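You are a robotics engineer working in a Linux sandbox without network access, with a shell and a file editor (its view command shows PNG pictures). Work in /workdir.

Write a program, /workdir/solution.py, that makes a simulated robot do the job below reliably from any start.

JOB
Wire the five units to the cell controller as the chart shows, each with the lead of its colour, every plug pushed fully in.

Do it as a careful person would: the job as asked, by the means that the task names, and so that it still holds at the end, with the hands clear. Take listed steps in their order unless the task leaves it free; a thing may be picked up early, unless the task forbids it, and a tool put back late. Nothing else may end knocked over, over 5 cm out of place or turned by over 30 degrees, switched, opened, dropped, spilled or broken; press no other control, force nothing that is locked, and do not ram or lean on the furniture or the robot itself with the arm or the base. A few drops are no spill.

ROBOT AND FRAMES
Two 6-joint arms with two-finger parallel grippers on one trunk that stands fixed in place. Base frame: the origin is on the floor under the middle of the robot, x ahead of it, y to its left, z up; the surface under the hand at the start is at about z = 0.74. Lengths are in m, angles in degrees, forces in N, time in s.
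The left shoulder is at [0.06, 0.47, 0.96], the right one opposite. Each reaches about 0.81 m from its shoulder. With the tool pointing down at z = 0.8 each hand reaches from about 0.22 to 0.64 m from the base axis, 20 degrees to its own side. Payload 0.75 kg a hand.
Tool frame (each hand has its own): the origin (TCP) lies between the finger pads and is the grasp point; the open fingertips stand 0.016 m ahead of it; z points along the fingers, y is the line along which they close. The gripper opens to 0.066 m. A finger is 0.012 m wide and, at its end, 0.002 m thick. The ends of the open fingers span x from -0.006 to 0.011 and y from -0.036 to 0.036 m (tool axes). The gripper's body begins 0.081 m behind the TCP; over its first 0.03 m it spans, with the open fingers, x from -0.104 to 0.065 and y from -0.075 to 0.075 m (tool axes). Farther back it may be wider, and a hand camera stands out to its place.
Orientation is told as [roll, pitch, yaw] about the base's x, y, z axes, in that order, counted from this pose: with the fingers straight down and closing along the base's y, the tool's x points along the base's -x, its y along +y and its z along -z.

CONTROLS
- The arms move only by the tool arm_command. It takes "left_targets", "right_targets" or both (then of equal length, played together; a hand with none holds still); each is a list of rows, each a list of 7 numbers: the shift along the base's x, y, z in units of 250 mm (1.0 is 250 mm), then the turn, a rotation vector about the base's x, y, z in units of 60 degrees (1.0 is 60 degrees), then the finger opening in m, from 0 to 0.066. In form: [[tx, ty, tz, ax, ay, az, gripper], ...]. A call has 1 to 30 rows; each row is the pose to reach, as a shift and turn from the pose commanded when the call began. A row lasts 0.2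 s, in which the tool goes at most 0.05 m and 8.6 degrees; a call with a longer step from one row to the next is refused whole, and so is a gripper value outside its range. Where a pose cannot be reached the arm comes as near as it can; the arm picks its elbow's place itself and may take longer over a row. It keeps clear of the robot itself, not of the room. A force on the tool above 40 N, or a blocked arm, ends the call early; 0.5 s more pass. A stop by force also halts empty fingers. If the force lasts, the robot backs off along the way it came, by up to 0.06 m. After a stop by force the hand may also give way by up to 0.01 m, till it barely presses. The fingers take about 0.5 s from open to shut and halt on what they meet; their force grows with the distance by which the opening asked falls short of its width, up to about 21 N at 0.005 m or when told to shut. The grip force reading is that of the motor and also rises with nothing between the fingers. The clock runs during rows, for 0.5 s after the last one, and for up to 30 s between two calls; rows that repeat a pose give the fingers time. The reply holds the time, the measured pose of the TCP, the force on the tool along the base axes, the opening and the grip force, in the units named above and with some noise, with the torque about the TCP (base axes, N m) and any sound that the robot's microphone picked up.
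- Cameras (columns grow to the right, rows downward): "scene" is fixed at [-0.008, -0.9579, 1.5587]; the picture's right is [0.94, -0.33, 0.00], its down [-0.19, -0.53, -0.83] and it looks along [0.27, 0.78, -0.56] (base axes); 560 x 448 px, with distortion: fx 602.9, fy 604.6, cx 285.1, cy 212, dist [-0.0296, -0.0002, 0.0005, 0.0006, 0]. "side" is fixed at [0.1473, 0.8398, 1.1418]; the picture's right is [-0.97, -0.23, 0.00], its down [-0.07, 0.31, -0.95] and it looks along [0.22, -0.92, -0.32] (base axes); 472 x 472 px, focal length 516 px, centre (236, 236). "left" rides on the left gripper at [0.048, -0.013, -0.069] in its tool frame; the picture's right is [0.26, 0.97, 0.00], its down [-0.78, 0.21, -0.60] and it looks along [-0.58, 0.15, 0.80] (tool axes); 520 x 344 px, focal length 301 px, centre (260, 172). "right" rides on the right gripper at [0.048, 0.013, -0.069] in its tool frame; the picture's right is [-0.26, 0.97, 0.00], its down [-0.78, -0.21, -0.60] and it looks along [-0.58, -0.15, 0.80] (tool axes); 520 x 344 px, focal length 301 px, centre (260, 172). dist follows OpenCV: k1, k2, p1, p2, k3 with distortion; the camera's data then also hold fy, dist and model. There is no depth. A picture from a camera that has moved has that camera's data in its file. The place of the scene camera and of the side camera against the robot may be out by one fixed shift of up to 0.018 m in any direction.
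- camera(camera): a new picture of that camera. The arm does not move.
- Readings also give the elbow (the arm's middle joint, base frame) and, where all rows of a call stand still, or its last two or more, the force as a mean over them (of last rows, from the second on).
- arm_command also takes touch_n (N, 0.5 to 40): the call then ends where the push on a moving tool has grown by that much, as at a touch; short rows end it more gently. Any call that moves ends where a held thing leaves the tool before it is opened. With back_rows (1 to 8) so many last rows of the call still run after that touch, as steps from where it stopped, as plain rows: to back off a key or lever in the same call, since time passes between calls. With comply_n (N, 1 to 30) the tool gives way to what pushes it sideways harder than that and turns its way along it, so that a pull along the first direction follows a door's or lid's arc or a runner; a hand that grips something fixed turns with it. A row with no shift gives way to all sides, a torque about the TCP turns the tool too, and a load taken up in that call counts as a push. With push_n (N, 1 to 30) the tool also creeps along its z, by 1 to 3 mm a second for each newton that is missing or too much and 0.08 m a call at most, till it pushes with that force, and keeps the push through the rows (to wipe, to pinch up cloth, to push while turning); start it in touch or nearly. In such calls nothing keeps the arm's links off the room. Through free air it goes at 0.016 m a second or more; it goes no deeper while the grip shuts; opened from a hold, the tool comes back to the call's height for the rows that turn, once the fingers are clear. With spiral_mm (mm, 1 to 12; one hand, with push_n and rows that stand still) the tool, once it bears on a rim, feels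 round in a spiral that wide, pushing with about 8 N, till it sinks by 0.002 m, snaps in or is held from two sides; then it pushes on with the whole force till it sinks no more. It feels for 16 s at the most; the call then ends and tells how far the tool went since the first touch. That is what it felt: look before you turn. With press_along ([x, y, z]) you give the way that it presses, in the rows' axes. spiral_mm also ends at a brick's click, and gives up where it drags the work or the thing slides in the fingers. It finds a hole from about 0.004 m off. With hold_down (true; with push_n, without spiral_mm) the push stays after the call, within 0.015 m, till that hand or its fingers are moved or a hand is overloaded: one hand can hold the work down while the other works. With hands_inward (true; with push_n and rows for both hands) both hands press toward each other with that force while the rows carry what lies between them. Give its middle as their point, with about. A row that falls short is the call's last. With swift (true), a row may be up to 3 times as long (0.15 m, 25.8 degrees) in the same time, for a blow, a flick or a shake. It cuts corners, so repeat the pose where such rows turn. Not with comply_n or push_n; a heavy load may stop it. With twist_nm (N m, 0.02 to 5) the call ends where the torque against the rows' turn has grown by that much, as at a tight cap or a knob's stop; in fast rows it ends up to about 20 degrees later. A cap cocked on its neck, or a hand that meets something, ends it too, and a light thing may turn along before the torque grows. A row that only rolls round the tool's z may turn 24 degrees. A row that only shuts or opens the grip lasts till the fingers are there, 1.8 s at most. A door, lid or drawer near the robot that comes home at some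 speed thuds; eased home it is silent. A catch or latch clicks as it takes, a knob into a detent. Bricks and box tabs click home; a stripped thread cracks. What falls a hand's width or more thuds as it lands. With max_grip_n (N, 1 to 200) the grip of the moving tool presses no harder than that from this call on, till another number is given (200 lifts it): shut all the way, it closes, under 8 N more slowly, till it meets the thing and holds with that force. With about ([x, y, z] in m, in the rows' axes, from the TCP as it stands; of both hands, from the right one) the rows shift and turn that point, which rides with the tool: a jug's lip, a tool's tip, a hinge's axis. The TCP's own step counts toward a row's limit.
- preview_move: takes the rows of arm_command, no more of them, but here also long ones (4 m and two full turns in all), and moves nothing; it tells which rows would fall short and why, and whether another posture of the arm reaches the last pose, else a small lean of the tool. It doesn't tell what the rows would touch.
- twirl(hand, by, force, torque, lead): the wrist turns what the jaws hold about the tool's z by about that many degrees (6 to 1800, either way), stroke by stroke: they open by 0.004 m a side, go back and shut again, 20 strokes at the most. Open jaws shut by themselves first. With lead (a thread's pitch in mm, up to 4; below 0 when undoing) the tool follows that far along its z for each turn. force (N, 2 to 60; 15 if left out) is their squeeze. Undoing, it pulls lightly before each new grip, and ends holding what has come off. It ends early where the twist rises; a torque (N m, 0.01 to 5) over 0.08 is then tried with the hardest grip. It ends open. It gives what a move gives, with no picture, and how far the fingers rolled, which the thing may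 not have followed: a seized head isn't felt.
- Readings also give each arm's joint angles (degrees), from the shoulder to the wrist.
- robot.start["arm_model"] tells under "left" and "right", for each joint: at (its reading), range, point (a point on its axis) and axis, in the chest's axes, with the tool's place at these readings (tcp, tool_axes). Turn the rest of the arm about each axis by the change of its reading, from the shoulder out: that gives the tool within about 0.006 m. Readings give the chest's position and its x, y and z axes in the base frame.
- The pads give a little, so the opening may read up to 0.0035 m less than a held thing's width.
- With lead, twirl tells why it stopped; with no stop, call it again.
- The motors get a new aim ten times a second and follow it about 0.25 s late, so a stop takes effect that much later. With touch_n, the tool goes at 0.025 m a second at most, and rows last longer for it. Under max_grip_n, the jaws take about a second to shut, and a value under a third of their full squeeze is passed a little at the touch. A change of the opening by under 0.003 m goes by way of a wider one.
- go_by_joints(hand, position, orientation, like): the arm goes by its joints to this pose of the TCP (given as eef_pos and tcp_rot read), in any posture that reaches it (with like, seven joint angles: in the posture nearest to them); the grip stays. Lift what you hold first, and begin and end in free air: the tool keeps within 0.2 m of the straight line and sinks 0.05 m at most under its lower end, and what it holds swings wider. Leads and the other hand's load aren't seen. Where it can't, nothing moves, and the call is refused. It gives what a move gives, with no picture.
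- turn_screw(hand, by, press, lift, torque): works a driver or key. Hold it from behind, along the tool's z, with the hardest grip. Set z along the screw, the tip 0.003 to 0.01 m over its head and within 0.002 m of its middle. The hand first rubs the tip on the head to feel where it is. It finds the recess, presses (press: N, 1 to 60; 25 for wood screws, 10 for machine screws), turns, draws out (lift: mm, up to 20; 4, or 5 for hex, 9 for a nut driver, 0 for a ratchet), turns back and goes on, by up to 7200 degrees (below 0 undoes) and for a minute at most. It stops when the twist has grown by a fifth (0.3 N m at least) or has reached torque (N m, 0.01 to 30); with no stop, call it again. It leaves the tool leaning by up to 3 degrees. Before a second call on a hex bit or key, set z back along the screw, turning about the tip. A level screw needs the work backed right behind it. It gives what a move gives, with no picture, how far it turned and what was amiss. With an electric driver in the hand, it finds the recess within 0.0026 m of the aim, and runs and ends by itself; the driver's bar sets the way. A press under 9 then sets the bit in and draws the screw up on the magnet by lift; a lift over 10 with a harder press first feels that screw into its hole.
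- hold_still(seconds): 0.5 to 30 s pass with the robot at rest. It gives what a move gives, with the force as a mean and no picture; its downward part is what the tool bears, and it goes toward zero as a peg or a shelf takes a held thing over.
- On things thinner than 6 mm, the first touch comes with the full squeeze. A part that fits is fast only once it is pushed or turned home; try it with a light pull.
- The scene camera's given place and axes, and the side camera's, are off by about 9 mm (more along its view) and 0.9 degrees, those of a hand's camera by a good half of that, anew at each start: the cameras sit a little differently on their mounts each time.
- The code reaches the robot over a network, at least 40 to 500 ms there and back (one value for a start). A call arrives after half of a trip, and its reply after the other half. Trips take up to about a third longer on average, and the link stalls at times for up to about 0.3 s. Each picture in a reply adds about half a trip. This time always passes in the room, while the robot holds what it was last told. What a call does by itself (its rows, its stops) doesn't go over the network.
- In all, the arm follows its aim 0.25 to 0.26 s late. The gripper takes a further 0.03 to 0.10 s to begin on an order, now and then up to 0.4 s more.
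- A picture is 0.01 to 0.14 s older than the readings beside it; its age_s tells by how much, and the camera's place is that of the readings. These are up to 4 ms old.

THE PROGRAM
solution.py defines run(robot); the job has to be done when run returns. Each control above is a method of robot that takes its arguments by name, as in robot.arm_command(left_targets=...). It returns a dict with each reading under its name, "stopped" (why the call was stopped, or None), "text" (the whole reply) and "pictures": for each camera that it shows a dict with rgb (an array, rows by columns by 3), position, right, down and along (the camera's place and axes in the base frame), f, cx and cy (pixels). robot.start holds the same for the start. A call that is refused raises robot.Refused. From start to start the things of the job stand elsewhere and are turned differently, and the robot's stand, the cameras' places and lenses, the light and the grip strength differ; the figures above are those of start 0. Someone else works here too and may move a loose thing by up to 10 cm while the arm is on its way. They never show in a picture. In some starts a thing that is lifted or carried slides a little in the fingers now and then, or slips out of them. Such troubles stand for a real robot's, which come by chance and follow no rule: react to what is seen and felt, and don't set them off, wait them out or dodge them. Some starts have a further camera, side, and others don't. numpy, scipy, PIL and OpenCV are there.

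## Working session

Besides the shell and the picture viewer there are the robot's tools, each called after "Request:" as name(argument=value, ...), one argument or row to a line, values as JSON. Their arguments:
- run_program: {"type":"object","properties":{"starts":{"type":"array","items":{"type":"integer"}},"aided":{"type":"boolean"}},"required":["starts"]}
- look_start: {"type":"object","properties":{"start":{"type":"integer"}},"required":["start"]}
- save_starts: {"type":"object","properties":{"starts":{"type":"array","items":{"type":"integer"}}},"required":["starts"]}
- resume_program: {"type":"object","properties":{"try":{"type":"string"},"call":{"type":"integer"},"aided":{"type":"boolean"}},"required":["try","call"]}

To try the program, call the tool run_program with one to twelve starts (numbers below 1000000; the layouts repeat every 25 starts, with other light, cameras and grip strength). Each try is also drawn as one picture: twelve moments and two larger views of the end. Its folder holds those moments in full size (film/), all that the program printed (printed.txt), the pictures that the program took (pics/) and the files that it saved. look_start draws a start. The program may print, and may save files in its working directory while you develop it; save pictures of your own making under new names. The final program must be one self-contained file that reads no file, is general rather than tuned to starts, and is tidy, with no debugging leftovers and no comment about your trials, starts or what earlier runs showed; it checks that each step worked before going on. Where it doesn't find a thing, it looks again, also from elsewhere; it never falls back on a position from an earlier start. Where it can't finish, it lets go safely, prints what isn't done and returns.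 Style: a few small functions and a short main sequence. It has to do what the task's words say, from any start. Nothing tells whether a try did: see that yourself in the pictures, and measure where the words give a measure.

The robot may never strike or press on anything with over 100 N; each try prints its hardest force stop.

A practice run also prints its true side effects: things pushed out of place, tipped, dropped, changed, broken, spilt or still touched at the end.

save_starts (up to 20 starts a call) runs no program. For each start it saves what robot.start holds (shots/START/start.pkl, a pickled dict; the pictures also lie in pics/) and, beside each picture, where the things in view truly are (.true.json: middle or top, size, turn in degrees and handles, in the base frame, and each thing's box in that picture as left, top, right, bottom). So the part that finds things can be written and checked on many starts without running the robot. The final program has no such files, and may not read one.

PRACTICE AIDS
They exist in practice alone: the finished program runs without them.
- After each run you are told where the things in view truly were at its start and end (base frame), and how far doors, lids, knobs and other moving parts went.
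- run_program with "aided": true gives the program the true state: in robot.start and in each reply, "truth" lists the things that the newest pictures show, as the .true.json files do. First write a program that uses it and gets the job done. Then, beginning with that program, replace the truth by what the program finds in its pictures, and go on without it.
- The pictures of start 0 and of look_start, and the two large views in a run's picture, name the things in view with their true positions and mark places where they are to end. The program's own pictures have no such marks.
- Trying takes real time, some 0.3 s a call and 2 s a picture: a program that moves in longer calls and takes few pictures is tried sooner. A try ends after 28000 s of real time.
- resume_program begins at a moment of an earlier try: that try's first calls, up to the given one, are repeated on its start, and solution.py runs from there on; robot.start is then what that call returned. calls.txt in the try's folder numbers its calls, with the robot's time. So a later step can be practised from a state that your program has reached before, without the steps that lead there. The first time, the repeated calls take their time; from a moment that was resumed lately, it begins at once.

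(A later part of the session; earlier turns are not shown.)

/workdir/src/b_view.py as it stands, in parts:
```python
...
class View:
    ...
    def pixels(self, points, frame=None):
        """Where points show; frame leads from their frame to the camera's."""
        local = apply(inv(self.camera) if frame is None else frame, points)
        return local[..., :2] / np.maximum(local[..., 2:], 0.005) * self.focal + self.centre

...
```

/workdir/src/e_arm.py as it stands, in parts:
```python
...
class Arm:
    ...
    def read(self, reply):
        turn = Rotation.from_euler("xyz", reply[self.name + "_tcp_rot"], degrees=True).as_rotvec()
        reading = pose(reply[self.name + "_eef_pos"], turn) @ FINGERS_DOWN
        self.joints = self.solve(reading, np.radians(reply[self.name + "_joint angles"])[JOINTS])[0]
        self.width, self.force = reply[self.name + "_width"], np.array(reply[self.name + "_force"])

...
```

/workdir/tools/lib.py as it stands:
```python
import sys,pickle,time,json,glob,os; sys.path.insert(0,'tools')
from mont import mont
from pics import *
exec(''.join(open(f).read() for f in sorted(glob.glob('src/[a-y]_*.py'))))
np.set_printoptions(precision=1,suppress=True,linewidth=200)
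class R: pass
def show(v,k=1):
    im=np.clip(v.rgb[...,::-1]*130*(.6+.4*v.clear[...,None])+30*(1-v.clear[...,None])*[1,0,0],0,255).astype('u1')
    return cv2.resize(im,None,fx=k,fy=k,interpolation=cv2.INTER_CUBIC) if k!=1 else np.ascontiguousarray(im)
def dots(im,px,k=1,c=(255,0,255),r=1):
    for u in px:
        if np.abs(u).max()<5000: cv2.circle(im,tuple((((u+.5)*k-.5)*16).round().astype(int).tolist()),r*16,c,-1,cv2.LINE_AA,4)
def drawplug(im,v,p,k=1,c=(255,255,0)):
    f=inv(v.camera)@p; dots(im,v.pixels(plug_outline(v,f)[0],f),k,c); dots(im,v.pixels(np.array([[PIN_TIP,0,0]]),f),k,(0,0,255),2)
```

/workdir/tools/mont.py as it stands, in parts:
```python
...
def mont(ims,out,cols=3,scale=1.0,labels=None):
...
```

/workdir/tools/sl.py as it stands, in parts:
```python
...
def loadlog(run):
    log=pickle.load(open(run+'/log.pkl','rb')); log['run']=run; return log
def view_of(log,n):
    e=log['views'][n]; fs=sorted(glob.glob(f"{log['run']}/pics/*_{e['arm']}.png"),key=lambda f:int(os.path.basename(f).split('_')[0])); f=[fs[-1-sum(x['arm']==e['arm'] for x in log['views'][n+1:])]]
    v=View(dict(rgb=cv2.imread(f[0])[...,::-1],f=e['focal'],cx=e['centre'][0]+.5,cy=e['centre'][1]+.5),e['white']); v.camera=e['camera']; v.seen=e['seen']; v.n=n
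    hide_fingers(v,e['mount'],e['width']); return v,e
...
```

```bash
cd /workdir && cat runs/013_start0/log.txt | cut -c1-220 | head -150
```

```text
     move r   [ 1.4  2.  -0.   0.3  0.6 -0.4] q [92.  7. 88. 20.] F [8.4 7.3 4. ]
     move l   [-1.7  0.2  1.3 -0.3  0.1 -0.3] q [113. -22.  43.  47.] F [ 3.4 -6.3  5.1]
 look 0 l call 3 seen 5 corr [16.5 30.5 -1.8 -3.3  2.5 -3.4] w 66.0
     move l   [-1.3  1.6 -2.6  0.2  0.4  0.4] q [92.  2. 93. 21.] F [-6.6  4.3 -8.4]
     move r   [-0.4 -3.5  3.1  0.2  0.   0.8] q [112. -20.  43.  42.] F [3.  2.8 4.5]
 look 1 r call 6 seen 7 corr [-8.6 -9.9  1.5 -1.  -1.2 -1.4] w 65.8
== next_job t=15 call 6
     move r   [ 0.1 -2.  -0.7 -0.9  0.2 -1.6] q [93. 12. 88. 18.] F [-6.2 -4.7 -6.6]
 look 2 r call 8 seen 2 corr [ 2.  -1.4 -0.7 -0.9  0.  -0.3] w 65.8
   survey yellow (-40 -163 -9) 0.49
   survey green (-54 -250 11) 0.69 (-40 -319 7) 0.59
     move l   [ 0.1  1.1 -0.5  0.2  0.4  0.4] q [91.  2. 94. 21.] F [-6.1  4.3 -7.3]
 look 3 l call 10 seen 6 corr [ 0.8  0.1  0.7 -0.  -0.  -0.3] w 66.0
   survey red (-98 175 19) 0.72 (-74 110 20) 0.66
   survey blue (-30 264 -2) 0.76
   survey black (-48 29 6) 0.83
     move l   [ 2.   0.3  3.8  0.1 -0.1  0.2] q [96. 18. 84.  7.] F [ 6.7 -3.   5.1]
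 look 4 l call 12 seen 5 corr [-0.4  0.1  0.1 -0.   0.1  0. ] w 66.0
   survey red (-98 176 19) 0.65 (-74 110 18) 0.65
   survey yellow (-40 -165 -13) 0.69 (-25 -96 -14) 0.63
   survey blue (-26 334 -1) 0.76
   survey black (-48 29 6) 0.83 (-40 -38 2) 0.83
== pick t=28 call 12 left ('red', [-75.0, 110.0, 20.0]) 24
     move l   [-6.3  6.8 -8.8  1.   0.1 -1. ] q [ 97. -36.  49.  95.] F [-2.9  3.4  4.2]
 look 5 l call 14 seen 2 corr [ 0.8  0.7 -0.3  0.   0.  -0. ] w 32.1
   lying red [-74.1 110.2   7.4   0.    0.2  20.1] tip [-51.6 118.5   7.3] 0.73 d [ 0.5 -0.3 -0.1  0.1  0.2 -0.1] [0.421, 0.14, 0.747] -70.0 90
     move l   [-1.7 -1.7 -0.8 -0.1  0.1  0. ] q [ 92. -36.  47.  92.] F [-9.1 10.   4.1]
 look 6 l call 16 seen 1 corr [-0.4 -0.1  0.3 -0.   0.  -0.1] w 32.1
   lying red [-74.2 110.3   7.4  -0.6  -0.   20.4] tip [-51.7 118.6   7.4] 0.67 d [-0.1  0.1 -0.  -0.6  0.1  0.3] [0.421, 0.14, 0.747] -70.0 90
     move l   [ 1.1  0.2 -0.4  0.   0.1 -0.4] q [ 92. -36.  45.  93.] F [-6.7  7.4  5. ]
     move l   [ 1.9  0.   1.5 -0.2 -0.2 -0. ] q [ 92. -37.  45.  94.] F [-1.7  2.1  3.4]
     move l   [-0.4 -0.2 -0.3 -0.   0.1  0.1] q [ 92. -37.  45.  94.] F [-3.2  5.5  3.4]
     grip 0.0 w 14.3
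== plug_in t=44 call 20 left 24 V 0
     move l   [ 1.8 -0.1  1.8 -0.4  0.1  0.1] q [100. -34.  36.  68.] F [-9.9 10.5  2.8]
 look 7 l call 22 seen 1 corr [-0.2 -0.   0.   0.   0.  -0. ] w 14.2
   held red [-62.  124.7  52.2  -1.2   3.1  -0.1] tip [-38.  124.7  50.9] 0.76 d [ 0.4 -0.1  0.8 -1.   3.  -0.1] [0.433, 0.155, 0.792] -90.0 90
== enter t=46 call 22 left 24 V 0 (0, 0)
     move l  None [ 0.9 -0.7  0.8 -0.1 -0.2 -0.1] q [ 97. -40.  36.  72.] F [-7.5  7.   4.5]
 look 8 l call 24 seen 0 corr [ 0.2  0.  -0.3 -0.  -0.1 -0. ] w 14.2
   held red [-40.8 124.3  45.2  -0.5  -0.2  -0.2] tip [-16.8 124.2  45.3] 0.76 d [-0.1 -0.   0.  -0.5  0.   0. ] [0.454, 0.154, 0.785] -90.0 93
     move l  None [-0.7  0.5 -0.2  0.1  0.2  0.1] q [ 96. -39.  37.  71.] F [-10.   10.    2.9]
     move l  None [-1.1 -0.2 -0.7  0.2 -0.2  0.1] q [ 95. -39.  37.  71.] F [-9.6  9.9  4.5]
 look 9 l call 27 seen 0 corr [ 0.1 -0.  -0.   0.1  0.  -0. ] w 14.2
   held red [-31.1 124.8  41.7   0.    0.1  -0. ] tip [ -7.1 124.8  41.7] 0.67 d [-0.1 -0.   0.1 -0.3  0.2  0. ] [0.463, 0.155, 0.781] -90.0 93
     move l  None [ 0.   0.8 -0.7 -0.   0.   0.1] q [ 94. -39.  37.  70.] F [-10.5  10.8   3. ]
     move l  3 [-0.8  0.4  0.3 -0.1  0.1 -0.3] q [ 93. -38.  37.  68.] F [-14.2  11.4   4.5]
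 look 10 l call 30 seen 0 corr [-0.2  0.1 -0.1 -0.2 -0.   0.1] w 14.2
   held red [-19.9 125.   41.9   0.    1.8  -0.2] tip [  4.1 124.9  41.1] 0.73 d [-0.  -0.  -0.   0.1  1.7 -0.1] [0.475, 0.155, 0.782] -91.0 91
== push_home t=56 call 30 left 24 V 0
     move l  6 [ 0.6 -0.  -0.6  0.  -0.1 -0.1] q [ 93. -42.  36.  72.] F [-3.9 -1.6  4.5]
SOUND snap
     move l  9 [-1.   0.2 -0.6  0.2 -0.  -0.3] q [ 93. -42.  36.  71.] F [-19.2   9.6   2.6]
     move l  12 [-1.1  0.2 -0.6  0.3 -0.  -0.4] q [ 93. -41.  37.  71.] F [-22.3  10.6   1.8]
 look 11 l call 34 seen 1 corr [-0.3 -0.   0.1  0.   0.1 -0. ] w 14.2
   held red [-14.5 125.   41.4   0.1   0.1  -0.3] tip [  9.5 124.9  41.4] 0.60 d [-0.2 -0.   0.1 -0.3  0.   0.1] [0.48, 0.155, 0.781] -90.0 93
     move l  15 [-1.4 -0.1 -0.4  0.1  0.1 -0.1] q [ 92. -41.  37.  71.] F [-22.2   7.4   3.5]
 look 12 l call 36 seen 1 corr [-0.1  0.  -0.1  0.   0.   0. ] w 14.2
   held red [-14.3 124.9  41.4   0.3   0.    0.1] tip [  9.7 124.9  41.4] 0.63 d [ 0.1  0.1 -0.1  0.1 -0.1  0.2] [0.48, 0.155, 0.781] -90.0 93
     move l  0 [-0.3  0.3 -0.   0.1  0.  -0.3] q [ 92. -41.  37.  71.] F [-1.4  1.6  1.2]
     grip 0.026 w 26.2
     move l   [ 2.1 -2.5  3.1  0.   0.  -0.1] q [ 96. -40.  40.  71.] F [ 11.4 -10.3  -6.7]
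 look 13 l call 40 seen 1 corr [ 0.3 -0.1  0.1 -0.   0.1  0. ] w 26.2
   seated red [-14.3 124.8  41.6  -1.3   1.1   0.1] tip [  9.7 124.8  41.2] 0.81 d [-0.3 -0.2 -0.1 -1.3  1.1  0.1] [0.48, 0.155, 0.781] -90.0 92
== next_job t=68 call 40
     move l   [ 1.2 -0.7  1.7 -0.2  0.3  0.5] q [91.  2. 94. 21.] F [-0.8 -0.2 -6. ]
     move r   [ 1.4  0.3 -0.5 -0.4  0.4  0.2] q [98. 26. 76.  1.] F [7.9 5.9 5.5]
 look 14 r call 43 seen 4 corr [ 0.1 -0.4  0.2  0.1 -0.   0. ] w 65.8
   survey red (-97 177 21) 0.65
   survey yellow (-24 -95 -7) 0.57 (-41 -165 -11) 0.56
   survey green (-54 -250 9) 0.65 (-40 -318 10) 0.61
   survey blue (-217 527 178) 0.47
   survey black (-48 29 6) 0.74 (-40 -38 1) 0.73
== pick t=74 call 43 right ('black', [-41.0, -39.0, 2.0]) 30
     move r   [ -7.3  -5.6 -11.   -1.    0.2   1.7] q [ 76. -33.  47.  78.] F [-3.9 -7.8  4.6]
 look 15 r call 45 seen 2 corr [-1.8  0.  -1.4  0.   0.   0.1] w 31.9
   lying black [-39.4 -38.9   7.4  -0.8  -0.2   2.2] tip [-15.4 -37.9   7.4] 0.76 d [ 1.3 -0.3 -0.1 -0.8 -0.2  0.5] [0.454, -0.009, 0.747] -88.0 90
     move r   [-3.   1.1  0.5 -0.  -0.3 -0. ] q [ 65. -31.  48.  73.] F [-11.3 -17.2   3.3]
 look 16 r call 47 seen 1 corr [-0.4 -0.1  0.  -0.  -0.   0. ] w 31.9
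   lying black [-39.8 -39.    6.9  -0.2   0.6   1.7] tip [-15.8 -38.3   6.6] 0.55 d [-0.5 -0.2 -0.5 -0.2  0.6 -0.4] [0.454, -0.009, 0.747] -88.0 90
     move r   [1.2 0.4 0.4 0.1 0.  0.5] q [ 64. -31.  47.  73.] F [-11.2 -15.8   6.2]
     move r   [ 1.3  0.9  0.4  0.2 -0.1  0. ] q [ 64. -31.  47.  74.] F [-10.6 -16.7   4.8]
     grip 0.0 w 14.1
== plug_in t=89 call 50 right OUT 1 10
     move r   [ 0.6  0.6 -1.9 -0.1 -0.  -0.5] q [ 74. -31.  40.  82.] F [ -9.9 -14.4   3.7]
 look 17 r call 52 seen 2 corr [ 0.6  0.2 -0.2 -0.  -0.1 -0.2] w 14.1
   held black [-62.2 -24.3  47.5   9.4   1.3   0.2] tip [-38.2 -24.1  46.9] 0.51 d [ 0.3 -0.1 -0.4 -0.6  1.5  0.7] [0.431, 0.006, 0.788] -90.0 90
== enter t=91 call 52 right OUT 1 10 (0, 0)
     move r  None [-0.2  0.   1.1  0.  -0.1  0. ] q [ 71. -32.  39.  82.] F [-10.2 -15.1   5. ]
 look 18 r call 54 seen 1 corr [ 0.  -0.1  0.  -0.  -0.   0. ] w 14.1
   held black [-41.3 -24.7  45.7   9.4  -0.2   0. ] tip [-17.3 -24.7  45.7] 0.45 d [ 0.5 -0.1 -0.2 -0.7 -0.1 -0. ] [0.451, 0.005, 0.787] -90.0 91
     move r  None [-0.5 -0.3  1.  -0.3  0.1 -0.1] q [ 70. -31.  39.  80.] F [-11.7 -14.2   4.1]
     move r  None [-0.1 -0.  -0.3  0.1 -0.2 -0.2] q [ 70. -31.  38.  80.] F [-10.6 -14.2   5.2]
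 look 19 r call 57 seen 1 corr [-0.1  0.1 -0.1 -0.  -0.  -0. ] w 14.0
   held black [-29.3 -24.9  41.4   9.2  -0.4  -1.2] tip [ -5.3 -25.4  41.5] 0.51 d [ 0.5 -0.3 -0.3 -0.9 -0.3 -0.9] [0.462, 0.005, 0.783] -91.0 91
     move r  None [ 0.9 -0.2 -1.6 -0.   0.2  0.3] q [ 70. -29.  36.  77.] F [11.4 17.8 -7.1]
     move r  None [ 0.9 -0.5 -1.3 -0.2  0.2  0.1] q [ 72. -30.  36.  79.] F [12.6 17.9 -7.3]
     move r  None [ 1.4  0.3 -0.1 -0.1  0.1  0.1] q [ 75. -31.  36.  82.] F [13.1 16.6 -7. ]
== enter t=102 call 60 right OUT 1 10 (0, 0.0012)
     move r  None [-1.3 -0.2  3.7  0.4 -0.2 -0.4] q [ 74. -31.  36.  82.] F [-10.7 -15.7   3.3]
 look 20 r call 62 seen 2 corr [ 0.   0.1 -0.   0.  -0.  -0. ] w 14.0
   held black [-43.3 -24.7  49.6  10.5  -0.7   0.1] tip [-19.3 -24.7  49.9] 0.49 d [ 0.   0.1  0.1 -0.  -0.4  0.5] [0.448, 0.005, 0.791] -90.0 91
     move r  None [-0.3  0.8  0.3  0.1 -0.2  0.1] q [ 71. -30.  36.  79.] F [-11.3 -16.1   3.6]
     move r  None [-0.6 -0.5 -0.2 -0.  -0.2 -0. ] q [ 71. -29.  37.  79.] F [-11.6 -14.9   4. ]
 look 21 r call 65 seen 1 corr [-0.2  0.1 -0.2 -0.  -0.  -0. ] w 14.0
   held black [-30.1 -25.3  42.7   9.7  -0.2  -0.5] tip [ -6.1 -25.5  42.8] 0.51 d [ 0.2 -0.1 -0.2 -0.4 -0.1 -0.5] [0.461, 0.005, 0.785] -90.0 90
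     move r  None [ 0.4  0.5  0.4  0.   0.2 -0.1] q [ 70. -28.  36.  77.] F [-11.1 -15.    3.8]
     move r  3 [-0.6 -1.1 -1.  -0.   0.1  0.2] q [ 69. -27.  36.  75.] F [-13.3 -13.2   3.9]
 look 22 r call 68 seen 1 corr [-0.   0.1  0.1  0.   0.   0. ] w 14.0
   held black [-19.  -25.9  41.8  10.4   0.2   0. ] tip [  5.  -25.9  41.7] 0.55 d [ 0.2 -0.1 -0.   0.3  0.1 -0.2] [0.472, 0.004, 0.784] -89.0 90
== push_home t=111 call 68 right OUT 1 10
     move r  6 [ 0.  -0.7 -0.8 -0.1 -0.   0.5] q [ 68. -27.  36.  74.] F [-19.2 -18.7   4.7]
     move r  9 [-0.5 -0.7 -1.2 -0.3 -0.   0.3] q [ 67. -27.  37.  74.] F [-22.4 -20.3   3.7]
     move r  12 [ 0.1 -0.7 -1.1 -0.3 -0.   0.4] q [ 67. -27.  37.  74.] F [-21.7 -14.2   2.2]
 look 23 r call 72 seen 1 corr [-0.  -0.3 -0.1 -0.   0.   0. ] w 14.0
   held black [-12.8 -25.6  40.8   9.8   1.2   1.9] tip [ 11.2 -24.7  40.4] 0.49 d [-0.1  0.2  0.1  0.   1.3  1.4] [0.478, 0.004, 0.783] -88.0 88
SOUND snap
     move r  15 [ 2.3 -0.3 -1.3 -0.1 -0.2  0.7] q [ 67. -30.  37.  77.] F [-16.7  -9.2   0.2]
 look 24 r call 74 seen 1 corr [-0.1 -0.   0.1  0.   0.   0. ] w 14.0
   held black [-11.3 -25.   41.   10.4   1.4   2. ] tip [ 12.7 -24.1  40.5] 0.49 d [-0.7  0.3  0.4  0.4  1.6  1.1] [0.481, 0.005, 0.782] -89.0 89
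     move r  18 [ 1.8 -0.  -0.9 -0.2 -0.4  0.8] q [ 67. -33.  38.  82.] F [-19.7 -10.4  -1. ]
 look 25 r call 76 seen 1 corr [-0.  -0.1  0.1  0.  -0.   0. ] w 14.0
   held black [-11.3 -24.7  41.   10.3   0.7   1.3] tip [ 12.7 -24.1  40.7] 0.44 d [-0.4  0.1  0.1  0.4  1.1  0.3] [0.481, 0.005, 0.782] -90.0 90
     move r  0 [-0.3 -0.   0.1  0.  -0.   0.1] q [ 67. -33.  37.  82.] F [2.6 8.8 2.5]
     grip 0.026 w 26.0
     move r   [-0.  -0.3 -4.5 -0.2  0.   0.5] q [ 74. -35.  37.  85.] F [11.  16.3 -6.4]
 look 26 r call 80 seen 1 corr [ 0.2 -0.  -0.1 -0.  -0.  -0. ] w 26.0
   seated black [-11.9 -25.2  41.1   6.    2.4  -1.7] tip [ 12.1 -25.9  40.1] 0.60 d [ 2.1 -0.3 -0.5 -4.   2.3 -1.9] [0.481, 0.005, 0.782] -90.0 90
== next_job t=125 call 80
     move r   [-0.3  5.5 11.4  1.4  0.8  0.6] q [90.  7. 90. 20.] F [-0.4  0.6 -6.5]
 look 27 r call 82 seen 3 corr [ 0.6  0.2 -0.1 -0.   0.   0. ] w 65.9
   survey yellow (-24 -95 -8) 0.54 (-40 -164 -8) 0.49
   survey green (-54 -250 11) 0.67 (-40 -319 7) 0.52
     move r   [ 1.4  0.9  4.7  0.5 -0.8 -0.3] q [91. 12. 93. 19.] F [2.4 3.3 2.3]
 look 28 r call 84 seen 4 corr [-0.1  0.   0.1  0.   0.  -0. ] w 65.9
== pick t=135 call 84 right ('green', [-54.0, -251.0, 12.0]) 17
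     move r   [-5.2 -3.9  0.8  0.   0.3  1.3] q [116. -11.  28.  33.] F [2.8 1.6 5.5]
 look 29 r call 86 seen 1 corr [ 0.3  0.2  0.   0.   0.1 -0. ] w 32.1
   lying green [ -53.6 -250.3    7.2   -0.7    0.1   10.6] tip [ -30.1 -245.9    7.2] 0.61 d [ 0.9  0.1 -0.2 -0.7  0.1 -1.3] [0.441, -0.22, 0.747] -79.0 90
     move r   [-1.5 -3.3 -2.9 -0.1  0.2 -0.2] q [109. -13.  27.  36.] F [-10.5  -5.7   5.3]
 look 30 r call 88 seen 0 corr [ 0.2 -0.1  0.  -0.   0.  -0. ] w 32.1
   lying green [ -52.9 -250.3    6.8   -0.7    0.4   11.1] tip [ -29.4 -245.7    6.6] 0.49 d [ 0.7 -0.1 -0.5 -0.7  0.4  0.5] [0.441, -0.22, 0.747] -79.0 90
     move r   [ 0.   1.  -0.6  0.  -0.  -0. ] q [108. -14.  25.  37.] F [-9.1 -6.2  5.2]
     move r   [ 1.2  1.7  1.5  0.2 -0.4  0.1] q [108. -14.  24.  37.] F [2.5 1.7 4.9]
     move r   [-0.5  0.5 -0.4 -0.1  0.2  0.1] q [108. -14.  25.  37.] F [-2.5 -1.8  3.7]
     grip 0.0 w 13.9
== set_down t=148 call 92 right green [-130.  -240.     7.5    0.     0.     0. ]
     move r   [ 2.2  0.2  3.1 -0.  -0.9 -0.3] q [119. -24.  29.  67.] F [-0.4 -1.6  4.5]
 look 31 r call 94 seen 1 corr [-0.3  0.2  0.2 -0.  -0.   0. ] w 13.9
   held green [-127.8 -239.6   40.3    0.1    1.7   -0.5] tip [-103.8 -239.8   39.6] 0.40 d [ 0.3 -0.3  0.2  0.1  2.6 -0.3] [0.366, -0.21, 0.78] -90.0 91
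```

View /workdir/runs/013_start5/film.png

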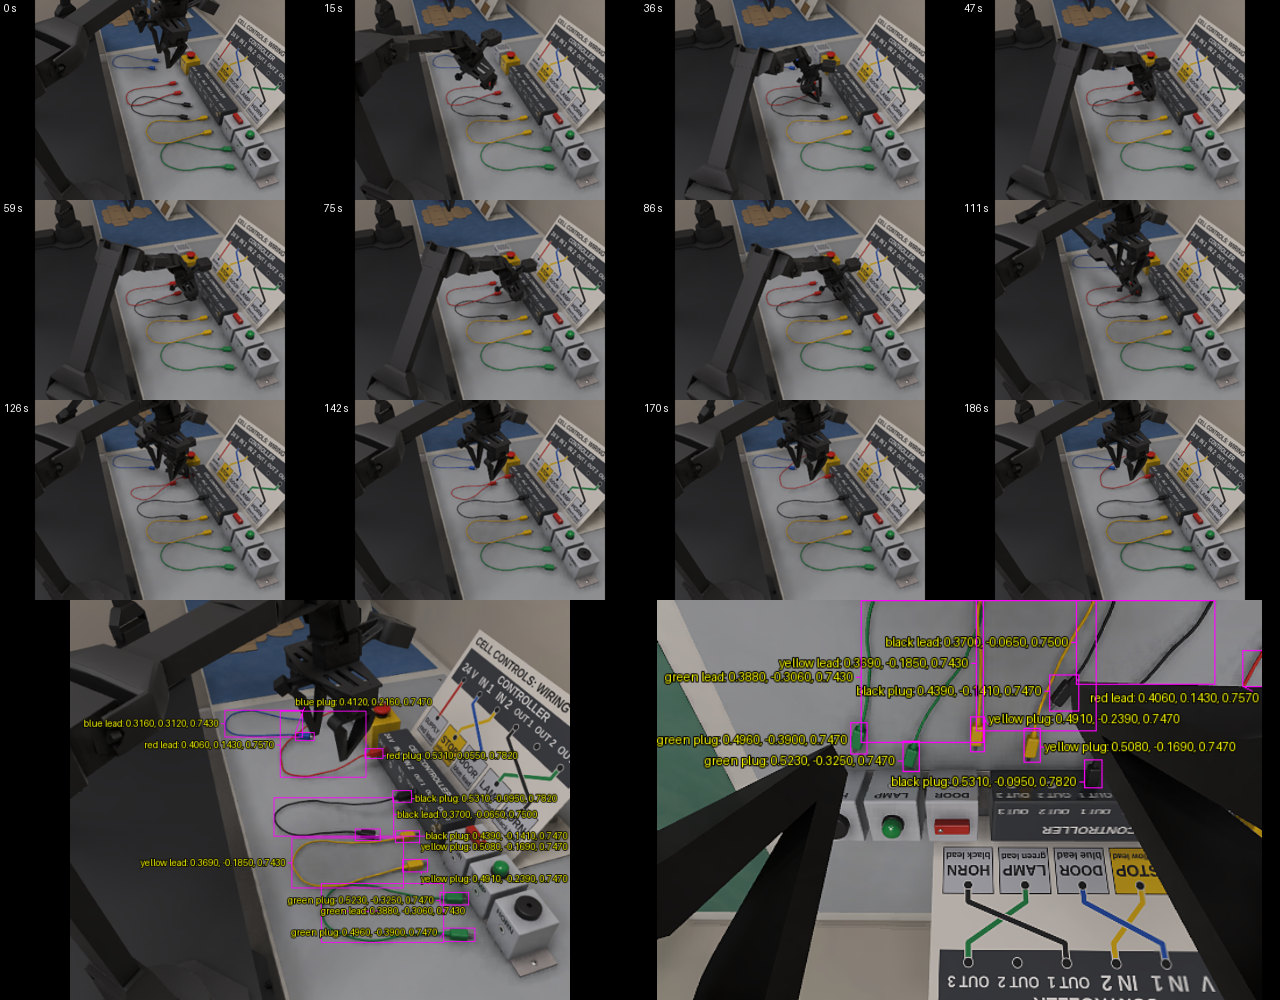

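```bash
cd /workdir && grep -v '^     ' runs/013_start16/log.txt | cut -c1-200 | sed -n 25,70p; grep -n -i "snap" runs/013_start16/calls.txt | head -3; head -c 1500 runs/013_start16/calls.txt; ls -la runs/013_start16
```

```text
 look 9 l call 27 seen 1 corr [-0.6  0.7 -0.2 -0.  -0.  -0. ] w 14.0
   held red [-19.9 125.1  41.8  -0.2   1.2  -0.2] tip [  4.1 125.   41.3] 0.54 d [ 0.1 -0.  -0.1 -0.2  1.1 -0.3] [0.524, 0.105, 0.782] -91.0 89
== push_home t=49 call 27 left 24 V 0
SOUND snap
 look 10 l call 31 seen 1 corr [-0.3  0.   0.9 -0.   0.   0. ] w 14.0
   held red [-14.6 124.4  42.3  -0.3   1.1   0.2] tip [  9.4 124.4  41.8] 0.59 d [-0.4 -0.2  0.2 -0.4  0.9  0.3] [0.53, 0.105, 0.782] -90.0 90
 look 11 l call 33 seen 1 corr [-0.1 -0.1  0.6 -0.  -0.   0. ] w 14.0
   held red [-14.2 124.2  42.5   0.    1.2   0. ] tip [  9.8 124.2  42. ] 0.62 d [-0.4 -0.1  0.2 -0.1  1.1  0.1] [0.531, 0.105, 0.782] -90.0 90
 look 12 l call 37 seen 3 corr [ 0.9  0.1 -1.   0.1 -0.  -0. ] w 25.7
   seated red [-13.3 124.9  41.7  -0.7   1.   -0.1] tip [ 10.7 124.9  41.2] 0.87 d [ 0.7 -0.1 -0.  -0.7  1.  -0.1] [0.531, 0.105, 0.782] -90.0 90
== next_job t=61 call 37
 look 13 r call 40 seen 4 corr [-0.2 -0.   0.2 -0.   0.  -0. ] w 65.9
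   survey green (-94 -211 -2) 0.68 (-98 -281 -6) 0.60
   survey black (-124 -17 -24) 0.84
== pick t=68 call 40 right ('green', [-99.0, -281.0, -6.0]) 17
 look 14 r call 42 seen 2 corr [-0.   0.6 -0.1  0.   0.2  0.1] w 31.9
   lying green [ -98.6 -281.3    7.4    0.1    0.2   -3.8] tip [ -74.6 -282.9    7.3] 0.41 d [ 0.2  0.2 -0.1  0.1  0.2  2.3] [0.446, -0.301, 0.747] -94.0 90
the green plug is not where it was
== recover t=73 call 42
== next_job t=73 call 42
 look 15 r call 44 seen 4 corr [ 0.2 -0.3  0.1  0.  -0.1 -0.1] w 65.8
   survey yellow (-57 -90 -7) 0.67 (-71 -159 -7) 0.65
   survey green (-94 -211 -2) 0.68 (-98 -281 -6) 0.66
   survey black (-124 -17 -24) 0.81
== pick t=77 call 44 right ('green', [-99.0, -281.0, -7.0]) 17
 look 16 r call 46 seen 2 corr [ 0.2 -0.1  0.4  0.   0.3  0. ] w 31.9
   lying green [ -98.2 -281.4    7.4    0.     0.2   -4.4] tip [ -74.3 -283.2    7.3] 0.46 d [ 0.5 -0.1 -0.1 -0.   0.2  2.3] [0.446, -0.301, 0.747] -94.0 90
 look 17 r call 48 seen 2 corr [-0.2  0.6 -0.4 -0.  -0.  -0.1] w 31.9
   lying green [ -97.8 -281.5    7.2    0.1    0.4   -3.7] tip [ -73.9 -283.1    7. ] 0.47 d [ 0.4 -0.1 -0.2  0.1  0.4  0.7] [0.446, -0.301, 0.747] -94.0 90
== plug_in t=90 call 52 right LAMP 0
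 look 18 r call 54 seen 0 corr [-0.  -0.3 -0.1  0.   0.1  0.1] w 13.9
   held green [ -66.7 -276.8   46.3   -0.5    3.3   -0.9] tip [ -42.8 -277.2   44.9] 0.53 d [ 0.7 -0.3  0.3 -0.4  2.2 -0.7] [0.477, -0.297, 0.787] -90.0 89
== enter t=92 call 54 right LAMP 0 (0, 0)
 look 19 r call 56 seen 1 corr [ 0.1 -0.   0.1 -0.   0.  -0.1] w 13.9
   held green [ -40.9 -274.2   44.4   -0.1    0.7    0.4] tip [ -16.9 -274.    44.1] 0.55 d [-0.3  0.1  0.2 -0.2  0.9  0. ] [0.503, -0.294, 0.785] -89.0 93
 look 20 r call 59 seen 0 corr [-0.1  0.2 -0.2 -0.   0.  -0.1] w 13.9
   held green [ -29.5 -274.6   41.7   -0.     0.5   -0.7] tip [  -5.5 -274.9   41.5] 0.60 d [-0.3  0.   0.3 -0.4  0.5 -0.3] [0.515, -0.294, 0.782] -90.0 93
 look 21 r call 62 seen 0 corr [-0.1  0.1 -0.3  0.1  0.   0. ] w 13.9
   held green [ -19.4 -275.3   41.1   -0.5    1.5   -0.3] tip [   4.6 -275.4   40.4] 0.54 d [-0.1  0.   0.1 -0.5  1.3 -0.1] [0.525, -0.295, 0.781] -89.0 92
== push_home t=102 call 62 right LAMP 0
SOUND snap
 look 22 r call 66 seen 2 corr [-0.1 -0.2  0.2  0.  -0.  -0. ] w 13.9
   held green [ -14.3 -275.1   41.2   -0.4    0.7    0.2] tip [   9.7 -275.    40.9] 0.64 d [-0.6  0.2  0.5 -0.2  0.8  0.1] [0.53, -0.295, 0.781] -89.0 94
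 look 23 r call 68 seen 2 corr [-0.1  0.1  0.2  0.   0.  -0. ] w 13.9
   held green [ -14.1 -275.    41.    -0.2    0.6   -0.5] tip [   9.9 -275.2   40.8] 0.63 d [-0.  -0.  -0.  -0.   0.2 -0.5] [0.53, -0.295, 0.781] -90.0 94
 look 24 r call 72 seen 2 corr [ 0.4  0.  -0.1 -0.  -0.  -0. ] w 25.7
1 4.0 s arm_command
2 6.9 s arm_command
3 7.2 s camera
4 11.5 s arm_command
5 14.3 s arm_command
6 14.5 s camera
7 19.3 s arm_command
8 19.6 s camera
9 22.8 s arm_command
10 23.0 s camera
11 29.2 s arm_command
12 29.5 s camera
13 31.6 s arm_command
14 31.9 s camera
15 34.0 s arm_command
16 35.4 s arm_command
17 36.8 s arm_command
18 39.2 s arm_command
19 39.4 s camera
20 41.9 s arm_command
21 42.1 s camera
22 43.8 s arm_command
23 44.9 s arm_command
24 45.2 s camera
25 46.8 s arm_command
26 48.6 s arm_command
27 49.0 s camera
28 50.9 s arm_command
29 52.2 s arm_command
30 53.7 s arm_command
31 54.0 s camera
32 55.7 s arm_command
33 55.9 s camera
34 57.6 s arm_command
35 59.5 s arm_command
36 61.1 s arm_command
37 61.3 s camera
38 65.6 s arm_command
39 67.6 s arm_command
40 67.9 s camera
41 73.4 s arm_command
42 73.6 s camera
43 77.2 s arm_command
44 77.4 s camera
45 82.0 s arm_command
46 82.2 s camera
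47 84.3 s arm_command
48 84.5 s camera
49 86.4 s arm_command
50 87.6 s arm_command
51 88.8 s arm_command
52 90.2 s arm_command
53 92.4 s arm_command
54 92.6 s camera
55 95.1 s arm_command
56 95.3 s camera
57 97.0 s arm_command
58 98.2 s arm_command
59 98.5 s camera
60 100.1 s arm_command
61 101.8 s arm_command
62 102.1 s camera
63 104.0 s arm_command
64 105.4 s arm_command
65 106.7 s arm_command
66 107.0 s camera
67 108.6 s arm_command
68 108.8 s camera
69 110.5 s arm_command
70 111.9 s arm_command
71 113.5 s arm_command
72 113.7 s camera
73 117.3 s arm_command
total 1432
drwxr-xr-x  4 agent agent    4096 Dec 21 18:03 .
drwxr-xr-x 28 agent agent    4096 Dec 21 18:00 ..
-rw-r--r--  1 agent agent    1483 Jan  1  1970 calls.txt
drwxr-xr-x  2 agent agent    4096 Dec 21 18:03 film
-rw-r--r--  1 agent agent 1259460 Jan  1  1970 film.png
-rw-r--r--  1 agent agent  108961 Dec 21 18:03 log.pkl
-rw-r--r--  1 agent agent    9730 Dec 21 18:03 log.txt
drwxr-xr-x  2 agent agent    4096 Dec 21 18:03 pics
-rw-r--r--  1 agent agent      90 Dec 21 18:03 printed.txt
-rw-r--r--  1 agent agent   53543 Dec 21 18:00 solution.py
```

```bash
cd /workdir && python tools/sl.py 013_start16 13 14 16 17 18 24
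```

```text
(no output)
```

View /workdir/view/a.png

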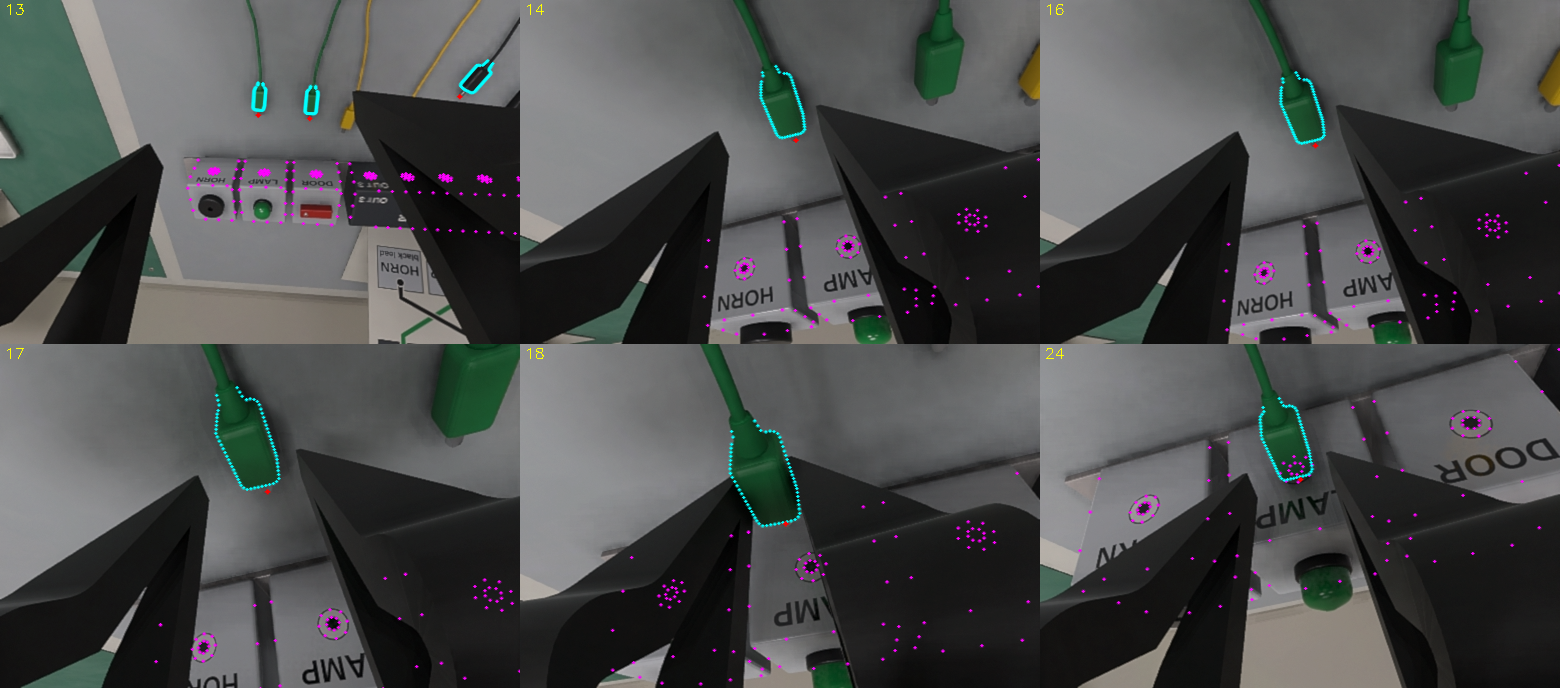

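```bash
cd /workdir && grep -n "== " runs/013_start20/log.txt; awk '/plug_in.*OUT 1/{f=1} f{print}' runs/013_start20/log.txt | cut -c1-200 | head -80
```

```text
7:== next_job t=14 call 6
24:== pick t=27 call 12 left ('red', [-52.0, 113.0, -29.0]) 24
35:== plug_in t=42 call 20 left 24 V 0
39:== enter t=45 call 22 left 24 V 0 (0, 0)
51:== push_home t=55 call 30 left 24 V 0
66:== next_job t=67 call 40
73:== pick t=74 call 43 right ('green', [-90.0, -295.0, -31.0]) 24
83:== plug_in t=87 call 50 right LAMP 0
87:== enter t=90 call 52 right LAMP 0 (0, 0)
99:== push_home t=100 call 60 right LAMP 0
114:== next_job t=111 call 70
121:== pick t=115 call 72 left ('black', [-88.0, 10.0, -25.0]) 30
131:== plug_in t=129 call 79 left OUT 1 -30
135:== enter t=133 call 81 left OUT 1 -30 (0, 0)
146:== enter t=144 call 89 left OUT 1 -30 (0, 0.0012)
158:== push_home t=153 call 97 left OUT 1 -30
== plug_in t=129 call 79 left OUT 1 -30
     move l   [ 2.6 -1.2 -1.8  0.5 -0.4  0.6] q [ 68. -25.  22.  81.] F [-11.7  14.8   3.7]
 look 27 l call 81 seen 2 corr [-0.1 -0.2 -0.5  0.1  0.   0.1] w 13.8
   held black [-61.6 -27.1  46.3 -30.   -0.7   1.1] tip [-37.6 -26.6  46.5] 0.59 d [-0.3  0.2 -1.4 -0.6 -0.2  0.3] [0.481, -0.047, 0.787] -89.0 92
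== enter t=133 call 81 left OUT 1 -30 (0, 0)
     move l  None [-1.5 -0.9  0.7 -0.1  0.2 -0.2] q [ 63. -16.  24.  71.] F [-13.8  17.2   4.2]
 look 28 l call 83 seen 2 corr [-0.2 -0.1 -0.   0.  -0.   0. ] w 13.8
   held black [-43.4 -26.1  45.7 -30.6  -1.    0.2] tip [-19.4 -25.9  46.1] 0.59 d [ 0.1  0.  -0.1 -0.5 -1.1 -0.1] [0.499, -0.046, 0.787] -90.0 91
     move l  None [-1.3  0.6  0.4 -0.2 -0.3 -0.3] q [ 61. -13.  25.  66.] F [-14.   17.1   3.3]
     move l  None [-0.9  0.9  0.3 -0.4  0.3  0.1] q [ 59. -11.  26.  65.] F [-14.5  17.7   3.8]
 look 29 l call 86 seen 2 corr [ 0.1 -0.1  0.  -0.  -0.  -0. ] w 13.8
   held black [-30.3 -24.5  42.8 -29.9   0.8   0.2] tip [ -6.3 -24.6  42.5] 0.64 d [ 0.3  0.1 -0.2  0.5  0.5  0. ] [0.512, -0.044, 0.784] -90.0 90
     move l  None [ 1.3 -0.7  1.7 -0.  -0.4 -0.3] q [ 58. -12.  26.  65.] F [-5.6  6.4  3.8]
     move l  None [ 0.1  1.9 -7.3  0.6  0.4  0.1] q [ 61. -14.  25.  68.] F [ 16.7 -19.7  -7. ]
     move l  None [ 0.9 -0.4 -1.9  0.1  0.1  0.2] q [ 65. -17.  24.  73.] F [ 14.3 -18.5  -8.2]
== enter t=144 call 89 left OUT 1 -30 (0, 0.0012)
     move l  None [-1.2  0.2  5.2 -0.3 -0.3 -0. ] q [ 64. -15.  24.  70.] F [-13.4  16.7   4.4]
 look 30 l call 91 seen 2 corr [-0.2 -0.1 -0.1 -0.   0.  -0. ] w 13.8
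   held black [-42.8 -25.1  51.7 -30.6  -0.5   0.1] tip [-18.8 -25.   51.9] 0.65 d [-0.   0.  -0.  -0.3 -0.3 -0. ] [0.5, -0.045, 0.793] -90.0 91
     move l  None [ 0.   0.5  2.4 -0.1  0.1  0.1] q [ 61. -13.  26.  67.] F [-13.9  16.8   3.8]
     move l  None [ 1.2 -0.8  0.1 -0.1  0.2  0.1] q [ 58. -11.  27.  65.] F [-15.7  17.2   3.1]
 look 31 l call 94 seen 2 corr [-0.1 -0.   0.1 -0.  -0.   0. ] w 13.8
   held black [-28.2 -25.9  43.8 -30.5   0.3   0.2] tip [ -4.2 -25.9  43.7] 0.64 d [ 0.3  0.  -0.1 -0.3  0.2  0.1] [0.514, -0.046, 0.785] -90.0 90
     move l  None [ 0.6  0.7  0.7  0.2 -0.4 -0. ] q [ 58. -13.  27.  66.] F [-7.6  8.   4.3]
     move l  3 [-0.5 -0.1 -2.3 -0.2  0.2 -0. ] q [ 55. -10.  28.  64.] F [-18.4  18.9   4.3]
 look 32 l call 97 seen 1 corr [-0.1 -0.   0.   0.  -0.  -0. ] w 13.8
   held black [-18.7 -25.2  40.5 -30.4   0.4   0.2] tip [  5.3 -25.2  40.3] 0.63 d [ 0.6  0.  -0.2 -0.2  0.2  0.1] [0.523, -0.045, 0.782] -90.0 89
== push_home t=153 call 97 left OUT 1 -30
     move l  6 [-0.9  0.1 -1.7  0.   0.1 -0.3] q [ 55. -11.  28.  63.] F [-20.9  19.1   3.4]
     move l  9 [-2.5  0.1 -1.8  0.3 -0.1 -0.5] q [ 55. -11.  28.  63.] F [-23.9  17.2   4. ]
     move l  12 [-2.2  0.1 -1.5  0.2  0.1 -0.5] q [ 54. -10.  29.  62.] F [-27.6  20.1   2. ]
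 look 33 l call 101 seen 1 corr [ 0.2  0.2  0.1  0.  -0.   0. ] w 13.8
   held black [-14.9 -25.1  40.3 -30.3   0.1  -0.3] tip [  9.1 -25.2  40.3] 0.71 d [ 0.1  0.  -0.1 -0.4 -0.2  0. ] [0.527, -0.045, 0.782] -91.0 89
     move l  15 [ 0.3  0.3 -1.7 -0.1 -0.5 -0.4] q [ 53. -11.  29.  63.] F [-25.   16.6  -0.1]
 look 34 l call 103 seen 1 corr [-0.2 -0.1 -0.1  0.  -0.  -0. ] w 13.8
   held black [-12.4 -24.9  40.2 -30.1  -0.2  -0.4] tip [ 11.6 -25.1  40.3] 0.60 d [ 0.1  0.  -0.1 -0.1  0.2  0.1] [0.529, -0.045, 0.782] -91.0 90
SOUND snap
     move l  18 [ 0.4  0.3 -1.9 -0.  -0.4 -0.4] q [ 53. -11.  29.  63.] F [  2.  -15.6 -14.8]
 look 35 l call 105 seen 1 corr [ 0. -0.  0.  0. -0. -0.] w 13.8
   held black [-12.2 -24.9  40.1 -30.4  -0.4  -0.3] tip [ 11.8 -25.   40.3] 0.64 d [ 0.1  0.  -0.1 -0.3 -0.1 -0. ] [0.529, -0.045, 0.782] -91.0 90
     move l  0 [-0.4  0.4 -0.3  0.  -0.3 -0.5] q [ 54. -11.  28.  62.] F [ 10.1 -11.3  -2.9]
     grip 0.026 w 25.6
     move l   [ 0.9 -0.  -5.9  0.1  0.4 -0.2] q [ 65. -13.  25.  66.] F [ 14.9 -18.   -6.8]
 look 36 l call 109 seen 1 corr [-0.   0.1  0.   0.  -0.2  0. ] w 25.6
   seated black [-13.6 -23.7  40.7 -25.    2.   -2.9] tip [ 10.3 -25.1  40.2] 0.64 d [ 0.4  1.6 -0.2  5.   2.6 -2.3] [0.529, -0.044, 0.782] -95.0 91
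     move l   [ 2.3 -4.5  9.2 -0.7 -0.1  0.2] q [93.  7. 86. 18.] F [-0.1 -1.2 -5.5]
```

```bash
cd /workdir && cat > tools/z.py <<'E'
# usage: z.py run n... zoomed crop around the fitted plug
__name__='m'
exec(open('tools/sl.py').read())
run=glob.glob('runs/'+sys.argv[1]+'*')[0] if not os.path.isdir('runs/'+sys.argv[1]) else 'runs/'+sys.argv[1]
log=loadlog(run); ims=[]; ns=[int(a) for a in sys.argv[2:] if a[0]!='-']; k=3; gam=.6 if '-g' in sys.argv else 1
for n in ns:
    v,e=view_of(log,n); v.clear[:]=1; c,p=e['plugs'][-1][:2]
    im=(np.clip(v.rgb[...,::-1]*130/255,0,1)**gam*255).astype('u1'); im=cv2.resize(im,None,fx=k,fy=k,interpolation=cv2.INTER_CUBIC)
    if '-r' not in sys.argv: drawplug(im,v,p,k)
    u=(v.pixels(p[:3,3])*k).astype(int); x0=int(np.clip(u[0]-190,0,im.shape[1]-380)); y0=int(np.clip(u[1]-250,0,im.shape[0]-480))
    ims.append(im[y0:y0+480,x0:x0+380])
mont(ims,'view/a.png',min(4,len(ims)),1,ns)
E
python tools/z.py 013_start20 25 26 27 29 32 34 35 36 -g
```

```text
(no output)
```

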